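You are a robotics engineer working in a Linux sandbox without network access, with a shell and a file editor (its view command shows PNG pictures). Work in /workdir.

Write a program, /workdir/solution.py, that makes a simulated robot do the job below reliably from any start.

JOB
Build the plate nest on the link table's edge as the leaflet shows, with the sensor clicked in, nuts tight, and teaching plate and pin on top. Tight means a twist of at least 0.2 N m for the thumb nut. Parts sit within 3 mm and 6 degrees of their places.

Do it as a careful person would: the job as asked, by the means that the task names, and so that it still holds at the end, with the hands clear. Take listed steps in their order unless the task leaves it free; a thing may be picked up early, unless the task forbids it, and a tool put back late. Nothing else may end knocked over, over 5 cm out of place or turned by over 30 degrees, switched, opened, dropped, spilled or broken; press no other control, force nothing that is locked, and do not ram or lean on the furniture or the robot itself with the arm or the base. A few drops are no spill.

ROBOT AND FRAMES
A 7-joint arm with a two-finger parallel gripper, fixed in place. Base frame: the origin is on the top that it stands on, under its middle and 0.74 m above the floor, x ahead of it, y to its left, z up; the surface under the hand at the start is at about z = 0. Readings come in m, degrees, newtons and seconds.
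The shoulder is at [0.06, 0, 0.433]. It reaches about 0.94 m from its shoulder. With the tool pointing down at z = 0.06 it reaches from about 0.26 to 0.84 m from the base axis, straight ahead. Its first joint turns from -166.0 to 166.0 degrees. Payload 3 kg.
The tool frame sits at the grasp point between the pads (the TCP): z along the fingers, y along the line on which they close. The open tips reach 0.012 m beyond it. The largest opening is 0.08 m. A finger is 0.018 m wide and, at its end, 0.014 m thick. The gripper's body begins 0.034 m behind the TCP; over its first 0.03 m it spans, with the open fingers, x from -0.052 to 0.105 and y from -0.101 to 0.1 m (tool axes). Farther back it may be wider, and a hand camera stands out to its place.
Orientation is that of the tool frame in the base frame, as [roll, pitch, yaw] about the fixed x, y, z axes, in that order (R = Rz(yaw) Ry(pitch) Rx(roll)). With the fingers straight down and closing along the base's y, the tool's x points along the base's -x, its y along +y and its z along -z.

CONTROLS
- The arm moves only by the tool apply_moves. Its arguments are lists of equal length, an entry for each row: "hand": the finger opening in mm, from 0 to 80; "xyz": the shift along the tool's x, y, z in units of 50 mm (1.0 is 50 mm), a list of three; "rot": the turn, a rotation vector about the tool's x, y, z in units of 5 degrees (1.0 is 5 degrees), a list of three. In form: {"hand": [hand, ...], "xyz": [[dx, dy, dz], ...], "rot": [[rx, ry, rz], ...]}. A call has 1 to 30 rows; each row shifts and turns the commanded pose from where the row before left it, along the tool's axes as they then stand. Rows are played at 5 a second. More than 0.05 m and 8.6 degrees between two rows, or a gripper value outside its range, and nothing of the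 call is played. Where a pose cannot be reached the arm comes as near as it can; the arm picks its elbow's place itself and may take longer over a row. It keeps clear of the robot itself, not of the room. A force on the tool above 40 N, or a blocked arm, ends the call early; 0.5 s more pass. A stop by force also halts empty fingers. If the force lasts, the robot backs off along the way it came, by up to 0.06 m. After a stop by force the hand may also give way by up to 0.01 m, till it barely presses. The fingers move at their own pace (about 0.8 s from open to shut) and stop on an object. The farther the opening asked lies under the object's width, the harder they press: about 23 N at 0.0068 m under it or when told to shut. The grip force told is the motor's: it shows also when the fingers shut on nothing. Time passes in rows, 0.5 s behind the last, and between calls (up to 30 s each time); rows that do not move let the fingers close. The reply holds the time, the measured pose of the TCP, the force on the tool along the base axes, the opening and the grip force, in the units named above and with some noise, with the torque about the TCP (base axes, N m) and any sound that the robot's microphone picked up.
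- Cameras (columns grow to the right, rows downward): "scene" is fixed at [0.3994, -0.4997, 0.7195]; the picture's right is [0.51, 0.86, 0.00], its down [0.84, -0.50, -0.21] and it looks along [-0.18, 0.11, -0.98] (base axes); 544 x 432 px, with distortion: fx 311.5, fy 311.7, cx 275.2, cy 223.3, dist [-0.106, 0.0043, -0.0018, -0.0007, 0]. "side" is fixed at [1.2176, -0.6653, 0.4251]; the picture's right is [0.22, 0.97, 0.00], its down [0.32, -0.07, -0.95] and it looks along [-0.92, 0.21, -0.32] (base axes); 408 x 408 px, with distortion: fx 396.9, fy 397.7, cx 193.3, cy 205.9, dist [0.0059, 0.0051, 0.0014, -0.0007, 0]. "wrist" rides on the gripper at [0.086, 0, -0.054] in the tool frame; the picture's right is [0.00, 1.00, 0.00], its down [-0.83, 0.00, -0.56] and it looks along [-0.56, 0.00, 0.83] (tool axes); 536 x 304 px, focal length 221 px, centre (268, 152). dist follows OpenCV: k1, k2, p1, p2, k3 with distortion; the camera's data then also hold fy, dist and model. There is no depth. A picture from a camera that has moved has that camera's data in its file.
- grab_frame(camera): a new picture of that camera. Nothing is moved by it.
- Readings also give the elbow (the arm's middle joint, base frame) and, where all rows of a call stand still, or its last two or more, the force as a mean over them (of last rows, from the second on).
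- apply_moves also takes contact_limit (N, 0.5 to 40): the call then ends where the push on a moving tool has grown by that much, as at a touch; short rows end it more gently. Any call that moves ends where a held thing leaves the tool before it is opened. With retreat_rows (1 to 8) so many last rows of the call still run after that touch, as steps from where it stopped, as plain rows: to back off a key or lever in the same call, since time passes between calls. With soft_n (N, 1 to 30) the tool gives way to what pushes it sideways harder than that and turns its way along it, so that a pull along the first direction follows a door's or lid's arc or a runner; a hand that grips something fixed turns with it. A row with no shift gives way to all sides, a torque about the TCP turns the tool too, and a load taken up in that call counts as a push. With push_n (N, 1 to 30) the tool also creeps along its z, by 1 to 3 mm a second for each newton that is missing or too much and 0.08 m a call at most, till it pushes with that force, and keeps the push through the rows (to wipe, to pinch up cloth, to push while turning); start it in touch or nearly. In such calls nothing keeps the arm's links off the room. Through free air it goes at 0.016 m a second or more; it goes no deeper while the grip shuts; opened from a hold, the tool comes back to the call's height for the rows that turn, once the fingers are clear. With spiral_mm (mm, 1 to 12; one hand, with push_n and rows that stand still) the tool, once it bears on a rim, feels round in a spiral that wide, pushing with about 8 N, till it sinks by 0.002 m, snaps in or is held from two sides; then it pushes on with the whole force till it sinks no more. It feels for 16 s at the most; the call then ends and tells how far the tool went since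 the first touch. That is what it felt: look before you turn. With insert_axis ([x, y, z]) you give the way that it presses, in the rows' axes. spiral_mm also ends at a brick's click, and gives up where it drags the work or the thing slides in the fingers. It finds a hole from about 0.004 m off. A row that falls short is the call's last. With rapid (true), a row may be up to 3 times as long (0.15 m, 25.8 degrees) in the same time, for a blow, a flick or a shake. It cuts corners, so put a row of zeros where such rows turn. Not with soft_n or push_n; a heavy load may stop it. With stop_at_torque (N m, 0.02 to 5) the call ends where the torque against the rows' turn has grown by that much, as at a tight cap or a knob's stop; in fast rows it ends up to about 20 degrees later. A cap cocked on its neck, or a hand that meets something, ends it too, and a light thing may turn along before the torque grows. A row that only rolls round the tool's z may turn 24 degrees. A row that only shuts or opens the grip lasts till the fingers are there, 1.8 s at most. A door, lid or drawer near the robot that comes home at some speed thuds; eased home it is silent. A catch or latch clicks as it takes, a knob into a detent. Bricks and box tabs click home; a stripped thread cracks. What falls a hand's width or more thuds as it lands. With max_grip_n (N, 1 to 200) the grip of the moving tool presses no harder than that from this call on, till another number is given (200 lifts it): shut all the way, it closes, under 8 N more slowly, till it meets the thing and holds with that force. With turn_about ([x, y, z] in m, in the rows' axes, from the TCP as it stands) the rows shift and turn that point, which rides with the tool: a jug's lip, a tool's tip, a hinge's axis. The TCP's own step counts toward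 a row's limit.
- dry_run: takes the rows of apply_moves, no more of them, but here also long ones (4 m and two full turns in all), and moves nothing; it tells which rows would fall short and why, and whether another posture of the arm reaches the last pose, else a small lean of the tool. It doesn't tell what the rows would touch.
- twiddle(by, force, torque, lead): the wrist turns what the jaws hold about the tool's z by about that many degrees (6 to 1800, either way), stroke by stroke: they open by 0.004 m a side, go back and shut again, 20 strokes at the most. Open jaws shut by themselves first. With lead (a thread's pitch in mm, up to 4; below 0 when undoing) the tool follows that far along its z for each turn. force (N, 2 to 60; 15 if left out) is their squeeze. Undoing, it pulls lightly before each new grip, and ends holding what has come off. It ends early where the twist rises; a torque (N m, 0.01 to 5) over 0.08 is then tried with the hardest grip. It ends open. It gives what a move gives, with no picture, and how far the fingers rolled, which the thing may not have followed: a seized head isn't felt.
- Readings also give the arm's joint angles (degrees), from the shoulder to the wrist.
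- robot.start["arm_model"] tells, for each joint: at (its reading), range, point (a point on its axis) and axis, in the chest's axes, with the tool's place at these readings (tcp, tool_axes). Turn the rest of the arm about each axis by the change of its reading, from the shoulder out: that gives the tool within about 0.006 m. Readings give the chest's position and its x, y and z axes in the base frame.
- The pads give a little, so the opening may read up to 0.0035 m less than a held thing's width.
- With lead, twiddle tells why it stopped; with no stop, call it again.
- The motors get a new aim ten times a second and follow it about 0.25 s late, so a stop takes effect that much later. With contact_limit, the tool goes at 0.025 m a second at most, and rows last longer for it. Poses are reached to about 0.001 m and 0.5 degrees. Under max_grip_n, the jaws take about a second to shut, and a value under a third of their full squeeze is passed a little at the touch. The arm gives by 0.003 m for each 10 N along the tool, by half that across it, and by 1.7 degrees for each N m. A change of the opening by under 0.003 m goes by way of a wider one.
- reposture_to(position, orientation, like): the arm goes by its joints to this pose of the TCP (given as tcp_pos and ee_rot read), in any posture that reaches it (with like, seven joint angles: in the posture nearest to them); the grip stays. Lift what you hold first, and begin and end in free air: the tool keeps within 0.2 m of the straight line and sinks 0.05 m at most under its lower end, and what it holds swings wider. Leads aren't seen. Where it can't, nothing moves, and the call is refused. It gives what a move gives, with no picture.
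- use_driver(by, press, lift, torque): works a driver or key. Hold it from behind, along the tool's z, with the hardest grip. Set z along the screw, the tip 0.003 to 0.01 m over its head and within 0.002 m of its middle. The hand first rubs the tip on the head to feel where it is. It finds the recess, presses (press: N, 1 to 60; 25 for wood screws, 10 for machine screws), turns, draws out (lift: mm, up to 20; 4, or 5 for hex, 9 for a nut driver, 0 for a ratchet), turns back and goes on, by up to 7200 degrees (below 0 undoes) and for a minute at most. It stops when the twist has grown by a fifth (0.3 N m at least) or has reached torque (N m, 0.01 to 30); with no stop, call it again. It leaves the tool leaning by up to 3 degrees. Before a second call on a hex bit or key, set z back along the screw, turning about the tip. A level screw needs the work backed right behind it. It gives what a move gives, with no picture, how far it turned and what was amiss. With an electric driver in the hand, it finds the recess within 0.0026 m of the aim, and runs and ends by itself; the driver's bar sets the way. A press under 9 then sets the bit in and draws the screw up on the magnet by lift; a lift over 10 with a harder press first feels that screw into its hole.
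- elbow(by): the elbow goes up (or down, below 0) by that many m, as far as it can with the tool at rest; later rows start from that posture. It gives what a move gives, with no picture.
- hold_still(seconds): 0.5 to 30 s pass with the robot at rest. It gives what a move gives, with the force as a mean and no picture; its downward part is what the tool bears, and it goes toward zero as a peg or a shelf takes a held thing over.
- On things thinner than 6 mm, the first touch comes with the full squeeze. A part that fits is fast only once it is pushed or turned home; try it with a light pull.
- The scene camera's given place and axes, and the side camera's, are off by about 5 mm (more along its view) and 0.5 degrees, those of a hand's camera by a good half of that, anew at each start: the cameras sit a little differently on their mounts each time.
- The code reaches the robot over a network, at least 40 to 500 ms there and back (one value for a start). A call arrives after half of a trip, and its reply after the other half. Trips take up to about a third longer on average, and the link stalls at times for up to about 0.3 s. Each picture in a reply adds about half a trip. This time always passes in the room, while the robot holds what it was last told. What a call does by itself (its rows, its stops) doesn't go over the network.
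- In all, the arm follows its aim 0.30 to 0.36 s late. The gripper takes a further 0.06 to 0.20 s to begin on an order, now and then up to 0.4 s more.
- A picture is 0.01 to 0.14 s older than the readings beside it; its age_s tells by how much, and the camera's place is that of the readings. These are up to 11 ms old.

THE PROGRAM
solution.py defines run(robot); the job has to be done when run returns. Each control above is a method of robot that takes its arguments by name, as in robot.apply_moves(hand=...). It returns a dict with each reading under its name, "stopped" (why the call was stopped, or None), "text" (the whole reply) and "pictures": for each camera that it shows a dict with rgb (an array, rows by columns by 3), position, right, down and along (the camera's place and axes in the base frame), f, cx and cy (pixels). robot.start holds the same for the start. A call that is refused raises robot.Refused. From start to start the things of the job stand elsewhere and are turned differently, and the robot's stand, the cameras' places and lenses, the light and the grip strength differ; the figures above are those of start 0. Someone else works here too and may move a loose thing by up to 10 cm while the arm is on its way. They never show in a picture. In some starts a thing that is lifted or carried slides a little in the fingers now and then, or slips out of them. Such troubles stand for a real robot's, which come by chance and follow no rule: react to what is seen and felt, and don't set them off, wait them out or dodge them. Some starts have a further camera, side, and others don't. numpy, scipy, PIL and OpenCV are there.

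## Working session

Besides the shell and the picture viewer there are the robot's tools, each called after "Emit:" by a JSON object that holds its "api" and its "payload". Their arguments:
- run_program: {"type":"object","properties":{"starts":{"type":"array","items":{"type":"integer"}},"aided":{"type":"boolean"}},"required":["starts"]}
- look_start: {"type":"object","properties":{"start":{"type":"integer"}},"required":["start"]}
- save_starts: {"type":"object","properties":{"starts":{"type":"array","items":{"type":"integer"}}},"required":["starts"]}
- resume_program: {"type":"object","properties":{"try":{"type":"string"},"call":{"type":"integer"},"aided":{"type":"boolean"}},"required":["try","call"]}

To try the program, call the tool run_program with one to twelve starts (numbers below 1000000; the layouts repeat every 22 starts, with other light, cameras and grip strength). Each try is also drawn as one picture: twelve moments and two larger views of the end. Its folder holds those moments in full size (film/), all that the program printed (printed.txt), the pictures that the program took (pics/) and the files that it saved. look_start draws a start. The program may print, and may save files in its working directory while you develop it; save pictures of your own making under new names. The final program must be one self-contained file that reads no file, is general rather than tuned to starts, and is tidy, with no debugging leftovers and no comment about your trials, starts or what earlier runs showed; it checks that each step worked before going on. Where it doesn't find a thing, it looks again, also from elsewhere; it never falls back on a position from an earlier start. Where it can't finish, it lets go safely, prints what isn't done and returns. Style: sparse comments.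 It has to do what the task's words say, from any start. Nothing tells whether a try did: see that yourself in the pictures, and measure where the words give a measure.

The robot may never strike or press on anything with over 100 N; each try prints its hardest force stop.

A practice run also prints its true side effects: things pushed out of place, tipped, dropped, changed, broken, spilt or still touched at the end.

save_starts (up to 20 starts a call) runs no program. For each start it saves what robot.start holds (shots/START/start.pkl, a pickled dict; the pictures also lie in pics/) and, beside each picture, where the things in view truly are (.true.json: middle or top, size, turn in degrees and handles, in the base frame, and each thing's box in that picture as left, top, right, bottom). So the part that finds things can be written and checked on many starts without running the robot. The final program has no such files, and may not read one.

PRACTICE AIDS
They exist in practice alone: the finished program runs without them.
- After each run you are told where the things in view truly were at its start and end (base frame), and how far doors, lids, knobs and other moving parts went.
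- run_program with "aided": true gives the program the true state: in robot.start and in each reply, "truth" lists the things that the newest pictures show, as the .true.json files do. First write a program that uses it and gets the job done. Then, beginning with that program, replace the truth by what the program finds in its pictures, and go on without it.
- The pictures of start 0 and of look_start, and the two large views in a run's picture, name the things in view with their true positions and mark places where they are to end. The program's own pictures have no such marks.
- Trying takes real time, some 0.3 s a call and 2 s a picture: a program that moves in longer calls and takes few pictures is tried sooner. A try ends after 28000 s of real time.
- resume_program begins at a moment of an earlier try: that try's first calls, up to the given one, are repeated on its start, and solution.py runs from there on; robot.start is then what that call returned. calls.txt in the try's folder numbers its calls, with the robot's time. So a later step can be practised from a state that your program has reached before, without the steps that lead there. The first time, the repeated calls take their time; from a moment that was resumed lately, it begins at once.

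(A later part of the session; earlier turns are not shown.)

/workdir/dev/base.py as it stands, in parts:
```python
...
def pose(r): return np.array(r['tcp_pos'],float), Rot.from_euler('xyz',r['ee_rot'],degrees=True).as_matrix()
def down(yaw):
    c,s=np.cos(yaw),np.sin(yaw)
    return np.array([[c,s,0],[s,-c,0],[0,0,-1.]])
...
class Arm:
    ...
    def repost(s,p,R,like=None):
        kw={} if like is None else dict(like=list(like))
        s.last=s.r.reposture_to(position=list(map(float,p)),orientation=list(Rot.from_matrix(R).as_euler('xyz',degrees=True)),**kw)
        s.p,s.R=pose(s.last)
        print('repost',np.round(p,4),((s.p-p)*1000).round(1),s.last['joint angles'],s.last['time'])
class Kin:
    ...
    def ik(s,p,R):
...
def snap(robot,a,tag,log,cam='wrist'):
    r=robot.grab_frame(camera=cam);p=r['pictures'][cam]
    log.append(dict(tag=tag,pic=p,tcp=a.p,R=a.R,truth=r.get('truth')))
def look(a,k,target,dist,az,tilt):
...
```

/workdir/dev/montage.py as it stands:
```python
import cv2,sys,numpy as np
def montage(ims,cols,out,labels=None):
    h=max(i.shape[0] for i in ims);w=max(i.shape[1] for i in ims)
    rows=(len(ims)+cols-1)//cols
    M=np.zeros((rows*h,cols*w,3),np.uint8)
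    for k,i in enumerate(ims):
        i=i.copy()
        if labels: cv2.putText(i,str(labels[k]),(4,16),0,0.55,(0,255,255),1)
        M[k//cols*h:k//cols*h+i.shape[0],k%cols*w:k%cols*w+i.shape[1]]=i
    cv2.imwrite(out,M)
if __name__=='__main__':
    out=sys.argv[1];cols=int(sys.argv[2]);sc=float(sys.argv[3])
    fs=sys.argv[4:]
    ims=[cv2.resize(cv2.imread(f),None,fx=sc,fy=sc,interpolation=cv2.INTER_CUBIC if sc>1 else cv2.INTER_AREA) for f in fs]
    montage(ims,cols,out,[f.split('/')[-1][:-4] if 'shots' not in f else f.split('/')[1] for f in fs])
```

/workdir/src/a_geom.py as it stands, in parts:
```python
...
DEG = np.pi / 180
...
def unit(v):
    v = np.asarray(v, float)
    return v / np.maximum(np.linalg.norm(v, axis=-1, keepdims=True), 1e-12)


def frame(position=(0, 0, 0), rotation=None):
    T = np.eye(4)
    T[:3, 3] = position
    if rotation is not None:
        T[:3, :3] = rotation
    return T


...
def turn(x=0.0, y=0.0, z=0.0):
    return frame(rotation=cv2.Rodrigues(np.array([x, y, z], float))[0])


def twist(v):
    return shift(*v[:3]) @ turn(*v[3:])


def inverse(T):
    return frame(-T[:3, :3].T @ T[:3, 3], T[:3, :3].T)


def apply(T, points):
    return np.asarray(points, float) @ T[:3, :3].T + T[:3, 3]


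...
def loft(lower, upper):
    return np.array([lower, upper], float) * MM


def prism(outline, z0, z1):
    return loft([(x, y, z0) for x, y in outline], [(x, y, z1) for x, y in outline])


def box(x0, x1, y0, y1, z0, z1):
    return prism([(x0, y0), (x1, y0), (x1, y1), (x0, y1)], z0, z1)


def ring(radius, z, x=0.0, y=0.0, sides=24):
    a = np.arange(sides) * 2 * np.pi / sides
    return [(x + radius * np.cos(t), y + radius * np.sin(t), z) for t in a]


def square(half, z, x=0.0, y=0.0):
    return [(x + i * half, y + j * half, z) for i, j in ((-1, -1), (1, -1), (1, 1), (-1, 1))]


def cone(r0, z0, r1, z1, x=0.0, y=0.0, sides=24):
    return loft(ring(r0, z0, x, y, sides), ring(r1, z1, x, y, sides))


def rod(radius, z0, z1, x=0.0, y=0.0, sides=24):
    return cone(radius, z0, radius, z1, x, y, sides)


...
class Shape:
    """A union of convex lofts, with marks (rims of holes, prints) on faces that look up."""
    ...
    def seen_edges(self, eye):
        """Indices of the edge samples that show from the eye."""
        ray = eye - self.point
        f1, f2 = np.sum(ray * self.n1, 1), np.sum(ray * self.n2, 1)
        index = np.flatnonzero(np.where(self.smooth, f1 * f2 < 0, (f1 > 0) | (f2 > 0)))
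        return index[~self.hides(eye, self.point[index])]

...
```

View /workdir/view/a.png

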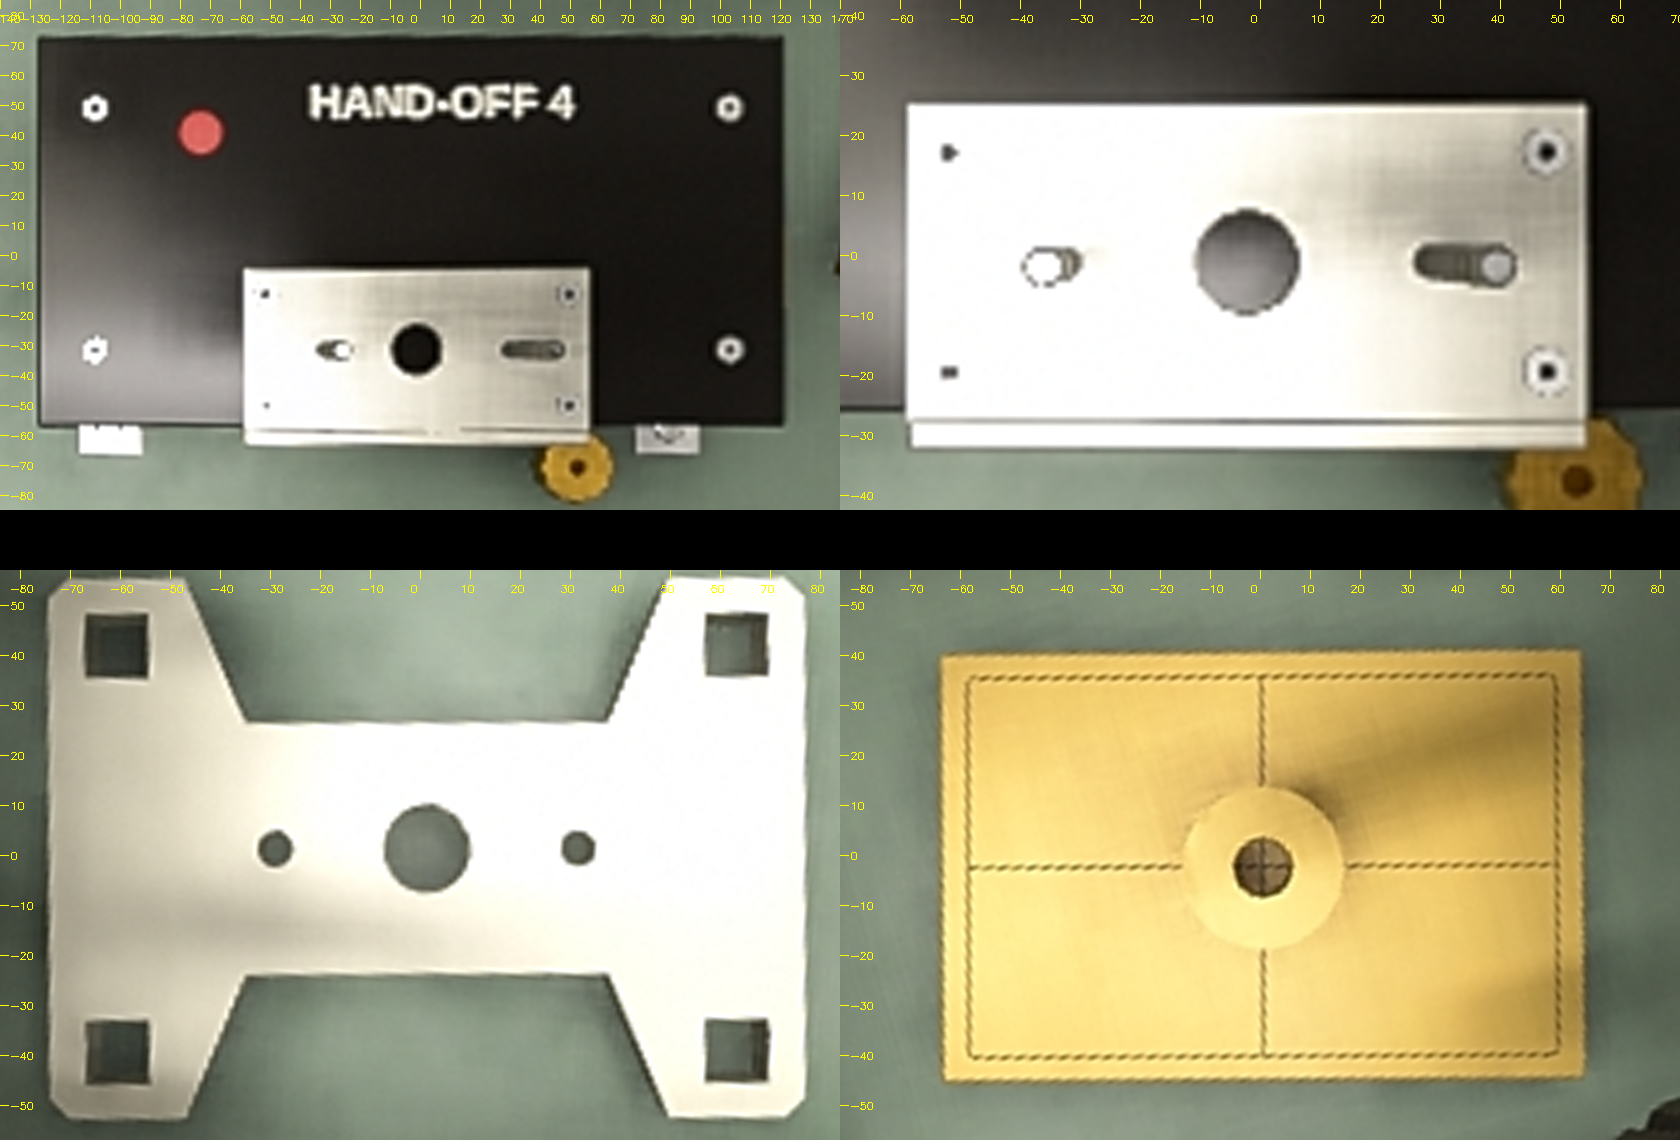

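```bash
cd /workdir; cat > dev/measure.py <<'E'
import sys,pickle,json,numpy as np,cv2
sys.path[:0]=['/workdir/src','/workdir/dev']
from a_geom import *
from montage import montage
S4=[(-1,-1),(1,-1),(1,1),(-1,1)]
def link(p):
    s=[box(-p['w'],p['w'],p['y0'],p['y1'],p['zb'],p['zt']),box(-p['bw'],p['bw'],p['by0'],p['by1'],p['zt'],p['bz']),box(-p['bw'],p['bw'],p['by0'],p['y0'],p['lz'],p['zt'])]
    for i in(-1,1):
        s+=[rod(p['sr'],p['bz'],p['sz'],i*p['sx'],0,16),box(i*p['fx']-p['fw'],i*p['fx']+p['fw'],p['fy'],-15,0,3),box(i*p['fx']-p['fw'],i*p['fx']+p['fw'],p['ly'],93,0,p['zb'])]
    m=[ring(p['hr'],p['bz']),ring(p['dr'],p['zt'],p['dx'],p['dy'])]+[ring(p['cr'],p['zt'],i*p['cx'],y,12) for i in(-1,1) for y in(p['cy0'],p['cy1'])]
    m+=[ring(p['kr'],p['bz'],i*p['kx'],j*p['ky'],8) for i,j in S4]
    return Shape(s,m)
def spacer(p): return Shape([box(-p['a'],p['a'],-p['b'],p['b'],0,p['h'])],[ring(p['r'],p['h'])]+[ring(p['q'],p['h'],i*p['x'],0,16) for i in(-1,1)])
def deck(p):
    a,b,c,w,x0,x1=[p[k] for k in('a','b','c','w','x0','x1')]
    s=[box(-x0,x0,-w,w,0,p['h'])]+[prism([(i*x,y) for x,y in[(x0,-w),(x1,-b),(a-c,-b),(a,c-b),(a,b-c),(a-c,b),(x1,b),(x0,w)]],0,p['h']) for i in(-1,1)]
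    return Shape(s,[ring(p['r'],p['h'])]+[ring(p['q'],p['h'],i*p['x'],0,16) for i in(-1,1)]+[square(p['s'],p['h'],i*p['gx'],j*p['gy']) for i,j in S4])
def nut(p): return Shape([rod(p['r'],p['z'],p['h']),rod(p['q'],0,p['z'])],[ring(p['hr'],p['h'],sides=16)],1.5)
def pin(p): return Shape([rod(p['q'],0,p['z']),rod(p['r'],p['z'],p['z2']),cone(p['r'],p['z2'],p['t'],p['h'])],[],1.5)
def sensor(p): return Shape([rod(p['r'],0,p['z']),cone(p['r'],p['z'],p['t'],p['h'])],[ring(p['q'],p['h'])],1.5)
def guide(p):
    a=p['a'];sec=[(a,p['z1']),(a,p['h']),(p['t'],p['h']),(p['w'],p['z2']),(p['w'],p['z1'])]
    return Shape([box(-p['g'],p['g'],-p['g'],p['g'],0,p['z0']),box(-a,a,-a,a,p['z0'],p['z1']),loft([(u,-a,z) for u,z in sec],[(u,u,z) for u,z in sec]),loft([(-a,u,z) for u,z in sec],[(u,u,z) for u,z in sec])],[],1.5)
def plate(p): return Shape([box(-p['a'],p['a'],-p['b'],p['b'],0,p['z']),rod(p['r'],p['z'],p['h'])],[ring(p['q'],p['h'])])
def holder(p): return Shape([box(-p['a'],p['a'],-p['b'],p['b'],0,p['h'])],[square(p['s'],p['h'],p['x%d'%i],p['y']) for i in range(4)]+[ring(p['r0'],p['h'],p['u0'],p['v']),ring(p['r1'],p['h'],p['u1'],p['v'])])
D=dict(link=dict(w=123,y0=-26,y1=102,zb=34,zt=45,bw=56,by0=-30,by1=26,bz=51,lz=27,sr=3,sz=91,sx=30,fx=105,fw=12,fy=-42,ly=-15,hr=8.6,dr=7.3,dx=-72,dy=72,cr=4.3,cx=105,cy0=0,cy1=80,kr=1.6,kx=49,ky=18),
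 spacer=dict(a=43,b=22,h=18,r=8.7,q=3.6,x=30),deck=dict(a=75,b=53.5,c=4,w=25,x0=36,x1=48,h=10,r=8.7,q=3.6,x=30,s=6.3,gx=61.5,gy=40.5),
 nut=dict(r=13.2,z=5,h=17,q=8,hr=3.2),pin=dict(q=5,z=15,r=8,z2=37,t=1,h=50),sensor=dict(r=8,z=34,t=6.5,h=36,q=5.5),
 guide=dict(a=11,g=6,z0=10,z1=31,z2=37,h=43,t=7,w=3),plate=dict(a=64,b=43,z=8,r=14,h=30,q=5.3),holder=dict(a=100,b=50,h=19,s=6.5,x0=-75,x1=-25,x2=25,x3=75,y=-25,r0=5.5,u0=-45,v=22,r1=8.5,u1=50))
def project(T,f,P):
    q=(P-T[:3,3])@T[:3,:3];return q[:,:2]/q[:,2:]*f+[268,152]
def main(logf,objs,iters=14):
    L=pickle.load(open(logf,'rb'))
    for l in L:
        p=l['pic'];l['T']=frame(p['position'],np.c_[p['right'],p['down'],p['along']]);l['im']=cv2.GaussianBlur(p['rgb'].astype('f4'),(0,0),.6)
    kinds=sorted(set(o['kind'] for o in objs))
    keys=[(k,n) for k in kinds for n in D[k]]
    cam=np.zeros(9)
    def pj(v,o,P,cam,dp):
        T=frame((dp[0]+o['x'][0],dp[1]+o['x'][1],0))@turn(z=o['x'][2]+dp[2])
        return project(L[v]['T']@twist(cam[:6]),220.6*(1+cam[6]),apply(T,P))+cam[7:9]*220
    D0={k:dict(D[k]) for k in D}
    for it in range(iters):
        sig=max(.7,4*.72**it);free=it>=4
        sh={k:globals()[k](D[k]) for k in kinds};dsh={}
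        for k,n in keys:
            q=dict(D[k]);q[n]+=1e-4;s=globals()[k](q)
            if len(s.point)!=len(sh[k].point):print('count',k,n);dsh[k,n]=0*sh[k].point
            else:dsh[k,n]=(s.point-sh[k].point)/1e-7
        N=9+3*len(objs)+len(keys);H=np.zeros((N,N));g=np.zeros(N);res=[];ims=[]
        for oi,o in enumerate(objs):
            s=sh[o['kind']];T=frame((*o['x'][:2],0))@turn(z=o['x'][2])
            for v in o['views']:
                eye=apply(inverse(T)@L[v]['T']@twist(cam[:6]),[0,0,0]);ix=s.seen_edges(eye);P=s.point[ix]
                z3=np.zeros(3);u=pj(v,o,P,cam,z3);t=unit(pj(v,o,P+1e-4*s.tangent[ix],cam,z3)-u);n=np.c_[-t[:,1],t[:,0]]
                ok=(u[:,0]>5)&(u[:,0]<530)&(u[:,1]>5)&((u[:,1]<212)|((abs(u[:,0]-268)<75)&(u[:,1]<298)))
                st=np.arange(-10,10.1,.25);q=(u[:,None]+st[None,:,None]*n[:,None]).astype('f4')
                pr=sum(cv2.remap(L[v]['im'],*(q+k*t[:,None]).astype('f4').transpose(2,0,1).copy(),cv2.INTER_CUBIC) for k in(-1,0,1))/3
                G=np.linalg.norm(pr[:,4:]-pr[:,:-4],axis=2);sc=st[2:-2]
                pk=np.zeros_like(G);pk[:,1:-1]=(G[:,1:-1]>=G[:,:-2])&(G[:,1:-1]>G[:,2:])
                W=pk*G/(G+15)*np.exp(-.5*(sc/(1.5*sig))**2);j=W.argmax(1).clip(1,G.shape[1]-2);r=np.arange(len(j))
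                a,b,c=G[r,j-1],G[r,j],G[r,j+1];e=sc[j]+.25*np.clip(.5*(a-c)/np.minimum(a-2*b+c,-1e-6),-1,1)
                w=ok*(b>4)*b/(b+15)/(1+(e/sig/.7)**2)**2
                J=np.zeros((len(P),N))
                for k in range(9):J[:,k]=((pj(v,o,P,cam+1e-6*np.eye(9)[k],z3)-u)*n).sum(1)/1e-6
                for k in range(3):J[:,9+3*oi+k]=((pj(v,o,P,cam,1e-6*np.eye(3)[k])-u)*n).sum(1)/1e-6
                for k,key in enumerate(keys):
                    if key[0]==o['kind']:J[:,9+3*len(objs)+k]=((pj(v,o,P+1e-6*dsh[key][ix],cam,z3)-u)*n).sum(1)/1e-6
                H+=J.T@(J*w[:,None]);g+=J.T@(w*e);res.append((o['kind'],v,round(float(np.sqrt((w*e*e).sum()/w.sum())),2)))
                if it==iters-1:
                    lo=np.maximum(u[ok].min(0)-6,0).astype(int);hi=(u[ok].max(0)+6).astype(int);z=380/max(hi-lo)
                    im=cv2.resize(L[v]['pic']['rgb'][lo[1]:hi[1],lo[0]:hi[0],::-1],None,fx=z,fy=z,interpolation=cv2.INTER_CUBIC)
                    for pt,ww in zip(u[ok],w[ok]):cv2.circle(im,tuple(((pt-lo+.5)*z-.5).round().astype(int)),1,(0,255,0) if ww>.1 else(255,0,255),-1)
                    ims.append(im[::-1,::-1])
        pw=np.r_[[1e4]*3,[1e3]*3,[FP if free else 1e12]*3,[1e2,1e2,1e-1]*len(objs),[(1e5 if free else 1e12) if key not in FIX else 1e13 for key in keys]]
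        x0=np.r_[cam,np.zeros(3*len(objs)),[(D[k][n]-D0[k][n])*1e-3 for k,n in keys]]
        d=np.linalg.solve(H+np.diag(pw),g-pw*x0);cam+=d[:9]
        for oi,o in enumerate(objs):o['x']=o['x']+d[9+3*oi:12+3*oi]
        for k,key in enumerate(keys):D[key[0]][key[1]]+=d[9+3*len(objs)+k]*1e3
    print('cam mm',(cam[:3]*1e3).round(2),'deg',(cam[3:6]/DEG).round(3),'f',cam[6].round(4),'c',(cam[7:]*220).round(2));print(res)
    for o in objs:print(o['kind'],o['x'][:2].round(4),(o['x'][2]/DEG).round(2))
    for k in kinds:print(k,{n:round(float(v),2) for n,v in D[k].items()})
    montage(ims,5,'/workdir/view/a.png');return cam
FP=1e2
FIX=[('spacer','a'),('spacer','h'),('deck','a'),('deck','h')]
if __name__=='__main__':
    def O(k,x,y,a,v):return dict(kind=k,x=np.array([x,y,a*DEG]),views=v)
    cam=main('/workdir/runs/006_start0/log.pkl',[O('link',.3,-.35,0,range(7)),O('spacer',.059,-.31,-179,[7,8]),O('deck',.035,-.192,-176,[9,10]),O('nut',.203,-.487,0,[11,12,13]),O('pin',.398,-.444,0,[14,15,16]),
      O('guide',.426,-.524,-104+90,[17,18,19]),O('guide',.622,-.535,-26,[20,21,22,23]),O('sensor',.727,-.307,0,[24,25]),O('plate',.542,-.298,-16,[26,27,28]),O('holder',.6,-.43,0,[29,5])],18)
    np.save('/workdir/dev/cam0.npy',cam)
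E
sed -i "s/-104+90/-104/" dev/measure.py; time python3 dev/measure.py 2>&1 | grep -v ^count
```

```text
cam mm [1.77 0.67 1.51] deg [ 0.032 -0.098  0.058] f 0.0019 c [-0.86 -0.65]
[('link', 0, 0.2), ('link', 1, 0.22), ('link', 2, 0.26), ('link', 3, 0.24), ('link', 4, 0.26), ('link', 5, 0.27), ('link', 6, 0.21), ('spacer', 7, 0.3), ('spacer', 8, 0.17), ('deck', 9, 0.17), ('deck', 10, 0.2), ('nut', 11, 0.21), ('nut', 12, 0.28), ('nut', 13, 0.28), ('pin', 14, 0.2), ('pin', 15, 0.33), ('pin', 16, 0.22), ('guide', 17, 0.27), ('guide', 18, 0.22), ('guide', 19, 0.22), ('guide', 20, 0.23), ('guide', 21, 0.19), ('guide', 22, 0.22), ('guide', 23, 0.23), ('sensor', 24, 0.23), ('sensor', 25, 0.2), ('plate', 26, 0.24), ('plate', 27, 0.18), ('plate', 28, 0.17), ('holder', 29, 0.1), ('holder', 5, 0.16)]
link [ 0.3005 -0.3492] 0.04
spacer [ 0.0585 -0.3086] -178.62
deck [ 0.0349 -0.1914] -175.92
nut [ 0.2038 -0.4864] 11.74
pin [ 0.3983 -0.4432] 64.94
guide [ 0.4263 -0.5229] -103.51
guide [ 0.6226 -0.5339] -26.38
sensor [ 0.7284 -0.3063] 38.03
plate [ 0.5428 -0.2976] -15.71
holder [ 0.6008 -0.4293] 0.02
deck {'a': 75.0, 'b': 53.39, 'c': 4.11, 'w': 24.86, 'x0': 35.83, 'x1': 48.06, 'h': 10.0, 'r': 8.64, 'q': 3.43, 'x': 29.98, 's': 6.28, 'gx': 61.35, 'gy': 40.2}
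guide {'a': 10.87, 'g': 5.91, 'z0': 11.79, 'z1': 32.42, 'z2': 38.13, 'h': 42.63, 't': 6.78, 'w': 3.09}
holder {'a': 100.64, 'b': 50.26, 'h': 18.6, 's': 6.72, 'x0': -75.54, 'x1': -25.34, 'x2': 24.99, 'x3': 75.3, 'y': -27.53, 'r0': 4.11, 'u0': -46.62, 'v': 24.71, 'r1': 8.04, 'u1': 49.63}
link {'w': 123.0, 'y0': -25.94, 'y1': 103.49, 'zb': 32.42, 'zt': 44.86, 'bw': 56.0, 'by0': -30.64, 'by1': 26.07, 'bz': 51.7, 'lz': 24.35, 'sr': 2.88, 'sz': 92.03, 'sx': 30.01, 'fx': 104.85, 'fw': 11.45, 'fy': -40.18, 'ly': -16.32, 'hr': 8.38, 'dr': 6.99, 'dx': -70.04, 'dy': 72.14, 'cr': 4.16, 'cx': 105.25, 'cy0': 0.13, 'cy1': 80.56, 'kr': 1.31, 'kx': 49.2, 'ky': 17.75}
nut {'r': 12.63, 'z': 3.5, 'h': 16.49, 'q': 9.23, 'hr': 3.08}
pin {'q': 4.85, 'z': 14.83, 'r': 8.04, 'z2': 37.05, 't': 0.69, 'h': 49.93}
plate {'a': 63.8, 'b': 42.47, 'z': 7.2, 'r': 14.03, 'h': 29.63, 'q': 5.06}
sensor {'r': 7.9, 'z': 33.25, 't': 6.21, 'h': 36.08, 'q': 5.94}
spacer {'a': 43.0, 'b': 21.74, 'h': 18.0, 'r': 8.61, 'q': 3.45, 'x': 30.14}
real	3m13.254s
user	5m39.777s
sys	0m12.198s
```

View /workdir/view/a.png

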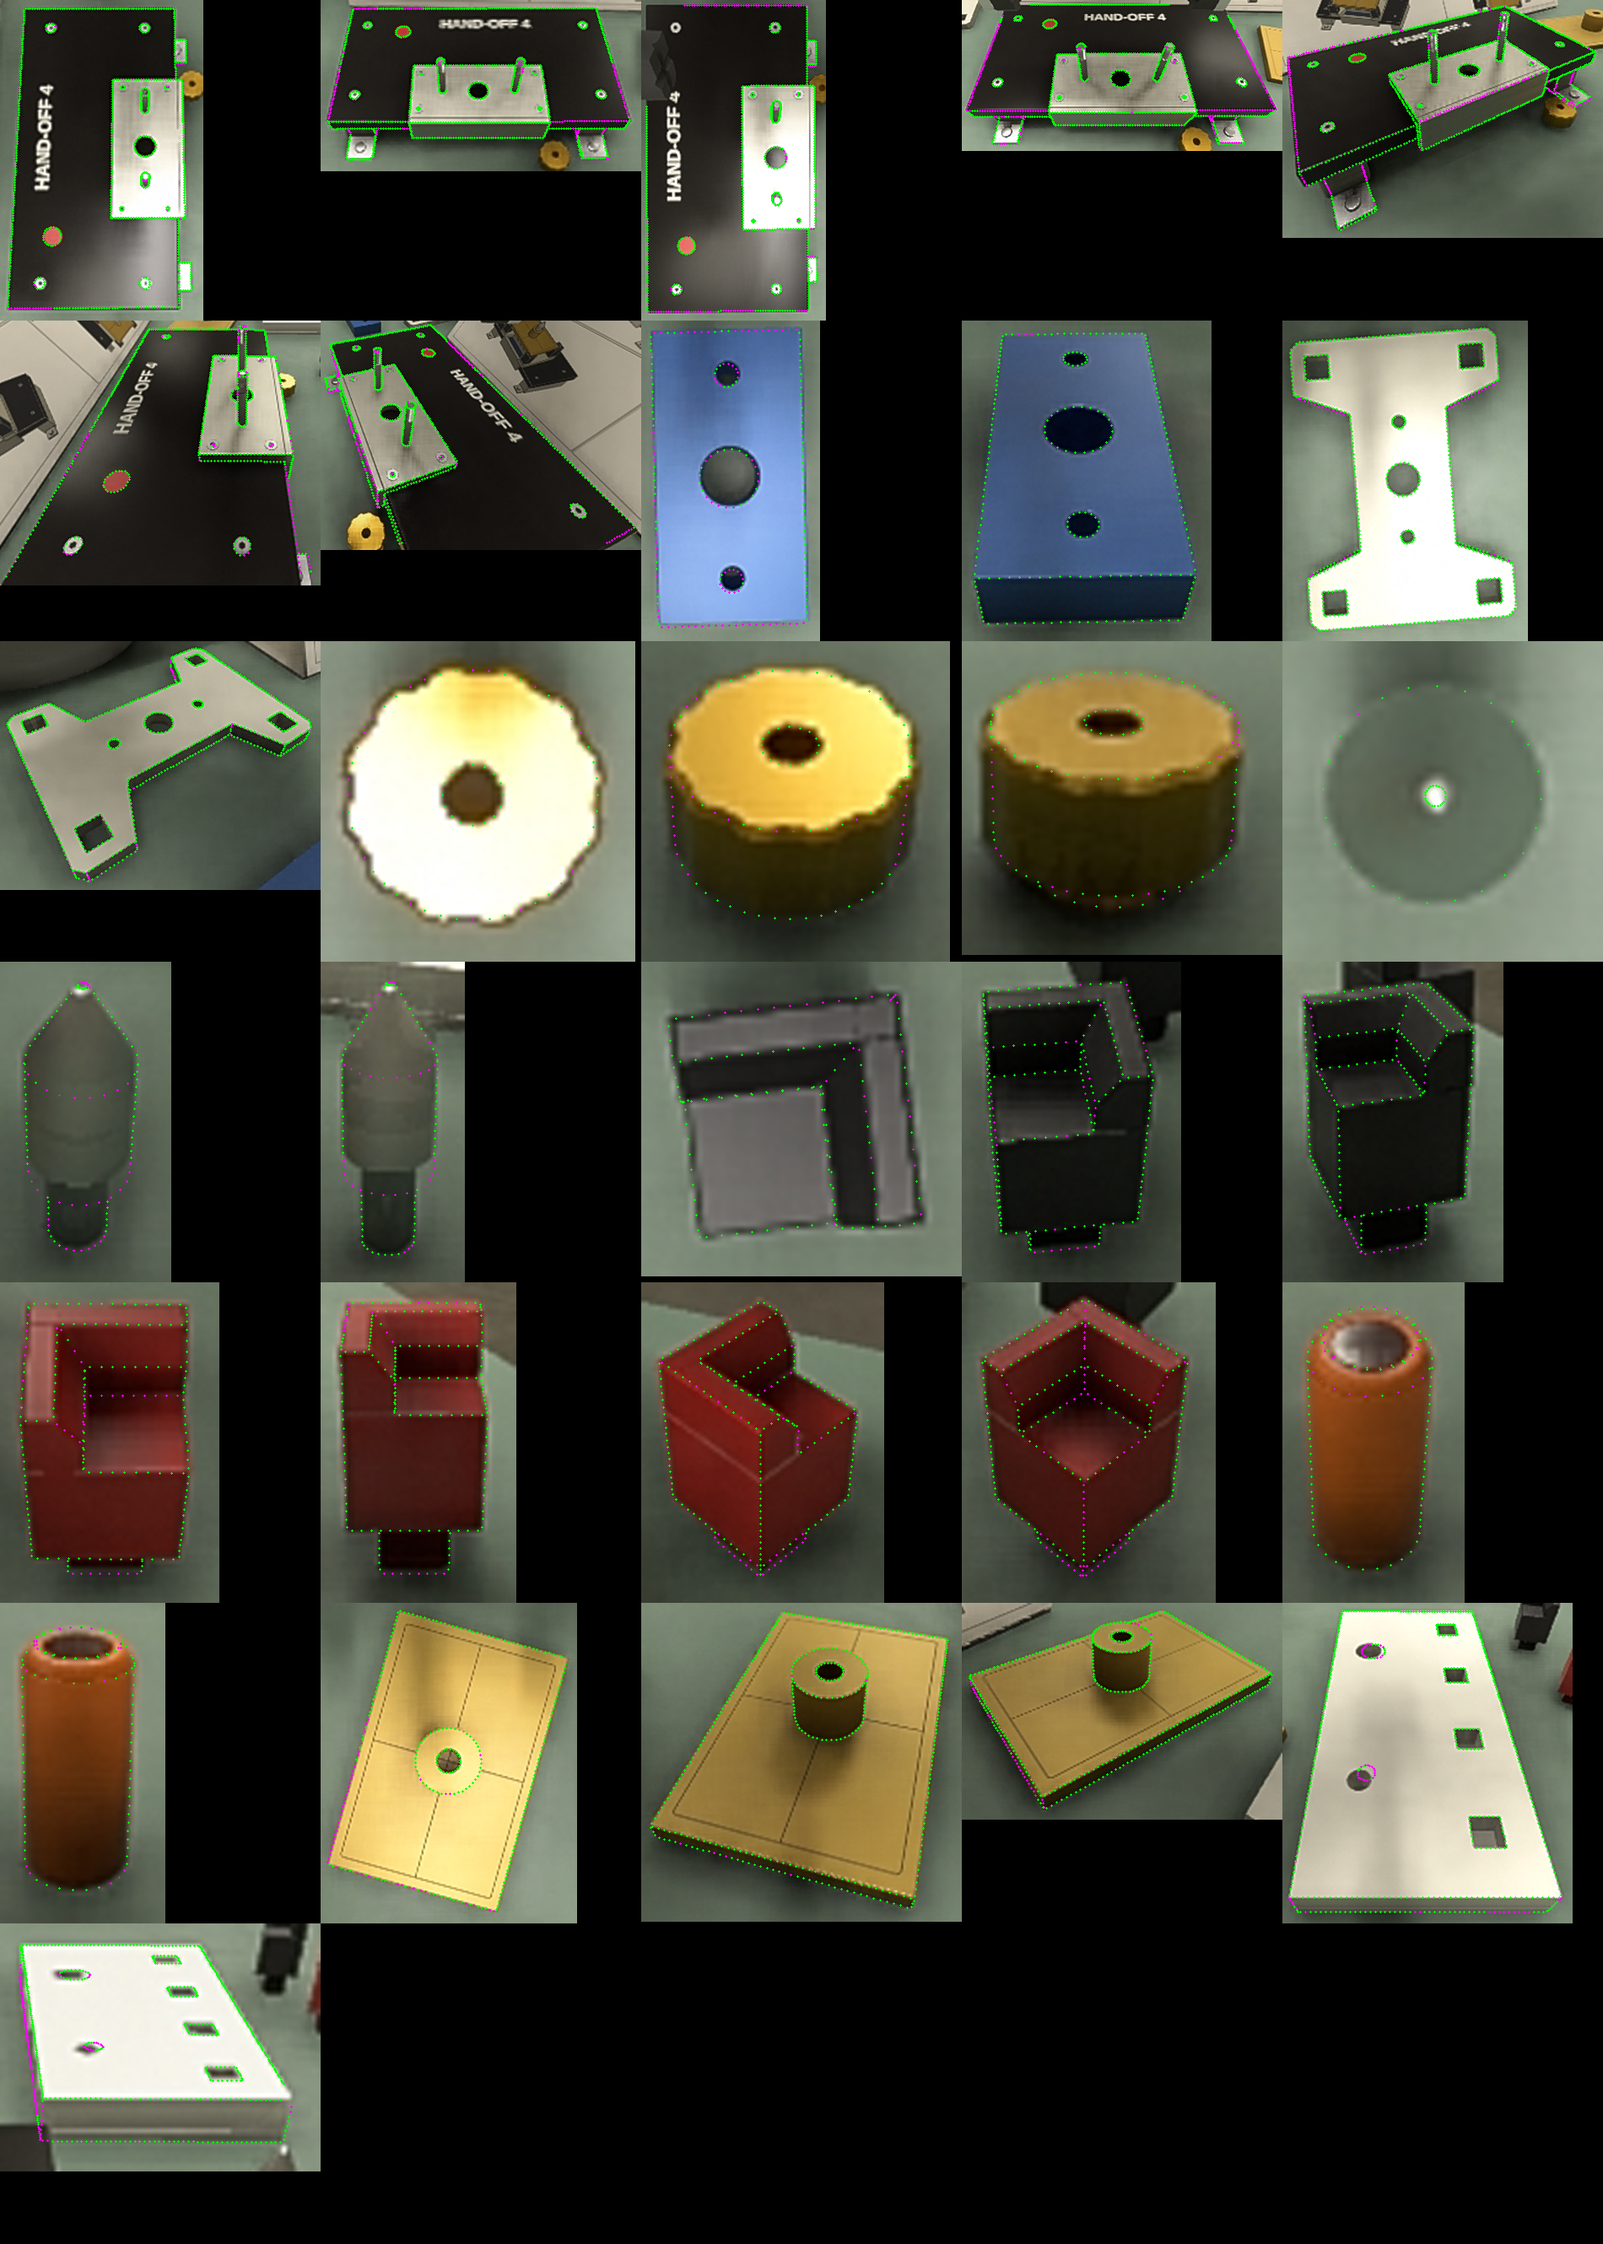

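```bash
cd /workdir; cat dev/base.py > solution.py; cat >> solution.py <<'E'
def run(robot):
    a=Arm(robot);k=Kin(robot.start);log=[]
    sc=robot.start['pictures']['scene'];al=sc['along']
    z=np.array([.5,-.85,0]);z-=al*(z@al);z/=np.linalg.norm(z)
    for x in(al,np.cross(al,z),-al):
        R=np.c_[x,np.cross(z,x),z];p=sc['position']+al*.3+z*.09
        q=k.ik(p,R)
        try:a.repost(p,R,q);snap(robot,a,'hand',log,'scene');log[-1]['q']=a.last['joint angles']
        except robot.Refused as e:print(e)
    for t,d,az,ti in[([.1,-.15,.08],.3,150,45),([.12,-.1,.08],.33,200,34),([.37,-.12,.13],.4,90,50),([.45,-.12,.13],.35,120,40)]:
        try:
            if look(a,k,t,d,az,ti):snap(robot,a,'env',log)
        except robot.Refused as e:print(e)
    p=np.array([.45,-.4,.2]);R=down(np.radians(140));a.repost(p,R,k.ik(p,R))
    def mv(rows,hand=80,**kw):
        t=time.time();r=robot.apply_moves(hand=[hand]*len(rows),xyz=[list(np.array(x)/50) for x in rows],rot=[[0,0,0]]*len(rows),**kw)
        mv.c=mv.c+R@np.sum(rows,0)/1000
        pp,RR=pose(r);print(len(rows),np.sum(rows,0),'err',(R.T@(pp-mv.c)*1000).round(1),np.degrees(Rot.from_matrix(R.T@RR).as_rotvec()).round(2),r['ft_force'],r['finger_gap'],r['time'],'%.2f'%(time.time()-t));return r
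    mv.c=p
    Z=[0,0,0]
    mv([Z]);mv([[0,0,40]]*2);mv([Z]);mv([Z]*2);mv([[30,0,0]]*2);mv([Z]);mv([Z]*2);mv([[0,30,0]]*2+[Z]*2);mv([Z]*2);mv([[.3,0,0]]);mv([[0,.3,0]]);mv([[-.5,0,0]]);mv([[0,-1,0]]);mv([[0,0,-2]]);mv([[0,0,1]]*10);mv([[0,0,-30]]*3);
    for h in(60,40,20,0):
        r=mv([Z],h);print(r['text'][-200:]);a.p,a.R=pose(r);snap(robot,a,'finger%.4f'%r['finger_gap'],log)
    r=mv([Z]);
    r=robot.dry_run(hand=[80],xyz=[[-12,0,0]],rot=[[0,0,0]]);print({k:v for k,v in r.items() if k!='truth'})
    r=robot.dry_run(hand=[80],xyz=[[1,0,0]],rot=[[0,0,0]]);print({k:v for k,v in r.items() if k!='truth'})
    r=robot.hold_still(seconds=.5);print({k:v for k,v in r.items() if k!='truth'})
    pickle.dump(log,open('log.pkl','wb'))
E
```

```text
(no output)
```

Emit:
{"api": "run_program", "payload": {"starts": [0]}}

```text
start 0: the program ran to its end; ended at 74 s after 43 calls; force stops 0; side effects: none; picture: runs/007_start0/film.png
truly, at the start (base frame, m): height spacer middle [0.059, -0.31, 0.009], turned -179.0 degrees; nest deck middle [0.035, -0.192, 0.005], turned -176.0 degrees; corner guide middle [0.68, -0.52, 0.022], turned -105.0 degrees; corner guide middle [0.622, -0.535, 0.022], turned -26.0 degrees; corner guide middle [0.426, -0.524, 0.022], turned -104.0 degrees; corner guide middle [0.471, -0.556, 0.022], turned -5.0 degrees; teaching plate middle [0.542, -0.298, 0.015], turned -16.0 degrees; teaching pin middle [0.398, -0.444, 0.025], turned -105.0 degrees; plate sensor middle [0.727, -0.307, 0.018], turned 177.0 degrees; thumb nut middle [0.203, -0.487, 0.009], turned 57.0 degrees; thumb nut middle [0.366, -0.393, 0.009], turned -44.0 degrees
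truly, at the end (base frame, m): height spacer middle [0.059, -0.31, 0.009], turned -179.0 degrees; nest deck middle [0.035, -0.192, 0.005], turned -176.0 degrees; corner guide middle [0.68, -0.52, 0.022], turned -105.0 degrees; corner guide middle [0.622, -0.535, 0.022], turned -26.0 degrees; corner guide middle [0.426, -0.524, 0.022], turned -104.0 degrees; corner guide middle [0.471, -0.556, 0.022], turned -5.0 degrees; teaching plate middle [0.542, -0.298, 0.015], turned -16.0 degrees; teaching pin middle [0.398, -0.444, 0.025], turned -105.0 degrees; plate sensor middle [0.727, -0.307, 0.018], turned 177.0 degrees; thumb nut middle [0.203, -0.487, 0.009], turned 57.0 degrees; thumb nut middle [0.366, -0.393, 0.009], turned -44.0 degrees; leaflet middle [0.368, -0.11, 0.133], turned -2.0 degrees; parts holder middle [0.6, -0.43, 0.01], turned 0.0 degrees
 0 0] err [-1.1  1.3 -0.9] [-0.   0.  -0.2] [0.5, -0.5, -0.2] 0.0602 62.9 0.83
8, -1.1]
elbow: [0.1898, -0.1027, 0.7172]
joints allow a turn about the tool's z of: [160.0, -250.0]
chest position: [0.0, -0.0, 0.4328]
chest axes: [[1.0, 0.0, 0.0], [0.0, 1.0, 0.0], [0.0, 0.0, 1.0]]
1 [0 0 0] err [-1.1  1.3 -0.9] [-0.   0.  -0.2] [0.0, 1.0, 0.0] 0.0398 64.8 0.87
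8, -1.1]
elbow: [0.1898, -0.1027, 0.7172]
joints allow a turn about the tool's z of: [160.0, -250.0]
chest position: [0.0, -0.0, 0.4328]
chest axes: [[1.0, 0.0, 0.0], [0.0, 1.0, 0.0], [0.0, 0.0, 1.0]]
1 [0 0 0] err [-1.1  1.3 -0.9] [-0.   0.  -0.2] [-0.6, -1.5, -0.2] 0.0202 66.9 0.90
8, -1.1]
elbow: [0.1898, -0.1027, 0.7172]
joints allow a turn about the tool's z of: [160.0, -250.0]
chest position: [0.0, -0.0, 0.4328]
chest axes: [[1.0, 0.0, 0.0], [0.0, 1.0, 0.0], [0.0, 0.0, 1.0]]
1 [0 0 0] err [-1.1  1.3 -0.9] [-0.   0.  -0.2] [0.1, 0.5, -0.1] 0.0001 68.9 0.83
8, -1.1]
elbow: [0.1898, -0.1027, 0.7172]
joints allow a turn about the tool's z of: [160.0, -250.0]
chest position: [0.0, -0.0, 0.4328]
chest axes: [[1.0, 0.0, 0.0], [0.0, 1.0, 0.0], [0.0, 0.0, 1.0]]
1 [0 0 0] err [-1.   1.4 -0.8] [-0.   0.  -0.2] [0.4, -0.8, 0.2] 0.08 71.4 1.04
{'stopped': None, 'text': 'would fall short: row 1 (row 1: the arm is stretched; short by 0.288 m and 0.0 degrees; no clear posture reaches the last pose from here)', 'would fall short': 'row 1 (row 1: the arm is stretched; short by 0.288 m and 0.0 degrees; no clear posture reaches the last pose from here)', 'pictures': {}}
{'stopped': None, 'text': 'every row is in reach', 'every row is in reach': '', 'pictures': {}}
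{'stopped': None, 'text': 'time: 73.4\ntcp_pos: [0.444, -0.3157, 0.2028]\nee_rot: [180.0, 0.0, 140.2]\nft_force: [-0.9, -1.0, -0.7]\nmean force: [-0.02, 0.06, 0.04]\nwrist_torque: [0.0, 0.02, 0.0]\nfinger_gap: 0.08\nfinger_force: 0.1\njoint angles: [-35.8, 15.4, -3.4, 137.9, 2.0, 26.8, -1.1]\nelbow: [0.1902, -0.1, 0.7151]\nchest position: [0.0, -0.0, 0.4328]\nchest axes: [[1.0, 0.0, 0.0], [0.0, 1.0, 0.0], [0.0, 0.0, 1.0]]', 'time': 73.4, 'tcp_pos': [0.444, -0.3157, 0.2028], 'ee_rot': [180.0, 0.0, 140.2], 'ft_force': [-0.9, -1.0, -0.7], 'mean force': [-0.02, 0.06, 0.04], 'wrist_torque': [0.0, 0.02, 0.0], 'finger_gap': 0.08, 'finger_force': 0.1, 'joint angles': [-35.8, 15.4, -3.4, 137.9, 2.0, 26.8, -1.1], 'elbow': [0.1902, -0.1, 0.7151], 'chest position': [0.0, -0.0, 0.4328], 'chest axes': [[1.0, 0.0, 0.0], [0.0, 1.0, 0.0], [0.0, 0.0, 1.0]], 'pictures': {}}
```

```bash
cd /workdir; grep -v -e '^chest' -e '^elbow' -e '^joints' runs/007_start0/printed.txt | cut -c1-170 | head -40; python3 - <<'E'
import cv2,sys,pickle,numpy as np
sys.path.insert(0,'dev')
from montage import montage
L=pickle.load(open('runs/007_start0/log.pkl','rb'))
ims=[]
for l in L:
    if l['tag']!='hand':continue
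    p=l['pic'];Rc=np.c_[p['right'],p['down'],p['along']]
    R=l['R'];k=0 if abs(R[:,0]@p['along'])>.7 else 1
    s=2.2;u,v=np.meshgrid(np.arange(-140,140,1/s),np.arange(-300,30,1/s))
    P=l['tcp']+(u[...,None]*R[:,1-k]+v[...,None]*R[:,2])/1000
    q=(P-p['position'])@Rc
    K=np.array([[p['f'],0,p['cx']],[0,p['fy'],p['cy']],[0,0,1]])
    uv=cv2.projectPoints(q.reshape(-1,3),np.zeros(3),np.zeros(3),K,p['dist'])[0].reshape(*u.shape,2).astype('f4')
    im=cv2.remap(p['rgb'][:,:,::-1],uv[...,0],uv[...,1],cv2.INTER_CUBIC)
    for x in range(-140,140,20):cv2.line(im,(int((x+140)*s),0),(int((x+140)*s),999),(0,200,200) if x else (0,0,255));cv2.putText(im,str(x),(int((x+140)*s),30),0,.4,(0,255,255))
    for y in range(-300,30,20):cv2.line(im,(0,int((y+300)*s)),(999,int((y+300)*s)),(0,200,200) if y else (0,0,255));cv2.putText(im,str(y),(0,int((y+300)*s)),0,.4,(0,255,255))
    ims.append(cv2.addWeighted(im,.5,cv2.remap(p['rgb'][:,:,::-1],uv[...,0],uv[...,1],cv2.INTER_CUBIC),.5,0));print(l['q'])
montage(ims,3,'view/a.png')
montage([l['pic']['rgb'][::-1,::-1,::-1] for l in L if l['tag']!='hand'],3,'view/b.png')
E
```

```text
repost [ 0.3889 -0.5452  0.4098] [0.6 0.4 1.9] [27.1, 98.9, -91.0, 132.0, 164.1, 46.9, -75.9] 5.8
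repost [ 0.3889 -0.5452  0.4098] [0.8 0.3 1.7] [27.1, 98.8, -91.0, 132.0, 163.8, 47.0, -165.9] 9.7
repost [ 0.3889 -0.5452  0.4098] [0.4 0.3 1.6] [27.1, 98.3, -90.9, 131.9, 163.6, 46.5, 103.9] 17.9
unreach [0.1, -0.15, 0.08] 2.6179938779914944 45
unreach [0.12, -0.1, 0.08] 3.490658503988659 34
go [ 0.3893 -0.5449  0.4114] err [ 0.   0.  -0.1] [-0.1   0.01 -0.02] None [] t 20.0
repost [ 0.37   -0.329   0.3586] [ 0.3 -0.   0.1] [-49.9, -4.3, -0.4, 133.1, 11.2, 64.0, -146.2] 27.4
go [ 0.37   -0.329   0.3586] err [-0.5  0.5  0.1] [ 0.05 -0.17  0.19] None [] t 28.6
go [ 0.3695 -0.3285  0.3587] err [ 0.   0.  -0.1] [0. 0. 0.] None [] t 30.3
repost [ 0.517  -0.236   0.3531] [ 0.1  0.3 -0.3] [-37.7, 2.3, 9.6, 127.0, 3.2, 55.8, -150.0] 32.1
go [ 0.517  -0.236   0.3531] err [-0.1  0.1 -0.3] [0.11 0.03 0.1 ] None [] t 33.3
repost [ 0.45 -0.4   0.2 ] [-0.1  0.  -0.5] [-43.3, 23.2, -2.4, 125.4, 1.8, 31.6, -7.1] 38.4
1 [0 0 0] err [0.  0.  0.2] [ 0.   0.1 -0.2] [-0.7, -0.3, 0.7] 0.0801 39.5 0.63
2 [ 0  0 80] err [ 2.   0.5 -1.4] [ 0.   0.1 -0.2] [-0.2, -0.6, 0.1] 0.0801 40.9 1.40
1 [0 0 0] err [ 1.7  0.6 -1. ] [ 0.   0.1 -0.2] [0.0, 0.1, 0.3] 0.0801 42.1 0.76
2 [0 0 0] err [ 1.7  0.6 -1. ] [ 0.   0.1 -0.2] [0.3, -0.1, -0.2] 0.0801 43.5 0.78
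2 [60  0  0] err [ 0.4  1.4 -1.3] [-0.  -0.1 -0.2] [-0.2, 0.8, -1.2] 0.0801 44.9 0.79
1 [0 0 0] err [ 0.5  1.5 -1.1] [ 0.   0.1 -0.2] [0.2, -0.2, 0.6] 0.0801 46.1 1.28
2 [0 0 0] err [ 0.5  1.5 -1.1] [ 0.   0.1 -0.2] [0.7, -0.2, 0.6] 0.0801 47.4 0.70
4 [ 0 60  0] err [-0.5 -0.1 -1. ] [ 0.   0.1 -0.2] [-0.2, 0.0, 0.2] 0.0801 49.2 0.89
2 [0 0 0] err [-0.6 -0.2 -1. ] [ 0.   0.1 -0.2] [0.9, -0.2, 0.2] 0.0801 50.6 0.74
1 [0.3 0.  0. ] err [-0.9 -0.2 -1. ] [ 0.   0.1 -0.2] [0.1, -0.1, 0.4] 0.0801 51.8 1.26
1 [0.  0.3 0. ] err [ 0.1  0.2 -1. ] [ 0.   0.1 -0.2] [-0.6, 0.7, 0.0] 0.0801 53.0 0.78
1 [-0.5  0.   0. ] err [-0.2  0.4 -0.9] [ 0.   0.1 -0.2] [0.4, 0.5, -0.2] 0.0801 54.3 0.74
1 [ 0 -1  0] err [-0.2  0.5 -1. ] [ 0.   0.1 -0.2] [0.2, 0.3, -0.1] 0.0801 55.5 0.68
1 [ 0  0 -2] err [0.6 0.4 0.2] [ 0.   0.1 -0.2] [-0.1, 0.4, -0.1] 0.0801 56.7 0.70
10 [ 0  0 10] err [-0.6  0.3  0.1] [ 0.   0.1 -0.2] [0.5, -0.1, -0.1] 0.0801 59.7 1.99
3 [  0   0 -90] err [-0.9  1.3 -0.6] [-0.   0.  -0.2] [0.5, -0.7, 0.6] 0.0801 61.3 0.86
1 [0 0 0] err [-1.1  1.3 -0.9] [-0.   0.  -0.2] [0.5, -0.5, -0.2] 0.0602 62.9 0.83
8, -1.1]
1 [0 0 0] err [-1.1  1.3 -0.9] [-0.   0.  -0.2] [0.0, 1.0, 0.0] 0.0398 64.8 0.87
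8, -1.1]
1 [0 0 0] err [-1.1  1.3 -0.9] [-0.   0.  -0.2] [-0.6, -1.5, -0.2] 0.0202 66.9 0.90
8, -1.1]
1 [0 0 0] err [-1.1  1.3 -0.9] [-0.   0.  -0.2] [0.1, 0.5, -0.1] 0.0001 68.9 0.83
8, -1.1]
1 [0 0 0] err [-1.   1.4 -0.8] [-0.   0.  -0.2] [0.4, -0.8, 0.2] 0.08 71.4 1.04
{'stopped': None, 'text': 'would fall short: row 1 (row 1: the arm is stretched; short by 0.288 m and 0.0 degrees; no clear posture reaches the last pose from here)', 'wo
{'stopped': None, 'text': 'every row is in reach', 'every row is in reach': '', 'pictures': {}}
{'stopped': None, 'text': 'time: 73.4\ntcp_pos: [0.444, -0.3157, 0.2028]\nee_rot: [180.0, 0.0, 140.2]\nft_force: [-0.9, -1.0, -0.7]\nmean force: [-0.02, 0.06, 0.04]\nwris
[27.1, 98.9, -91.0, 132.0, 164.1, 46.9, -75.9]
[27.1, 98.8, -91.0, 132.0, 163.8, 47.0, -165.9]
[27.1, 98.3, -90.9, 131.9, 163.6, 46.5, 103.9]
```

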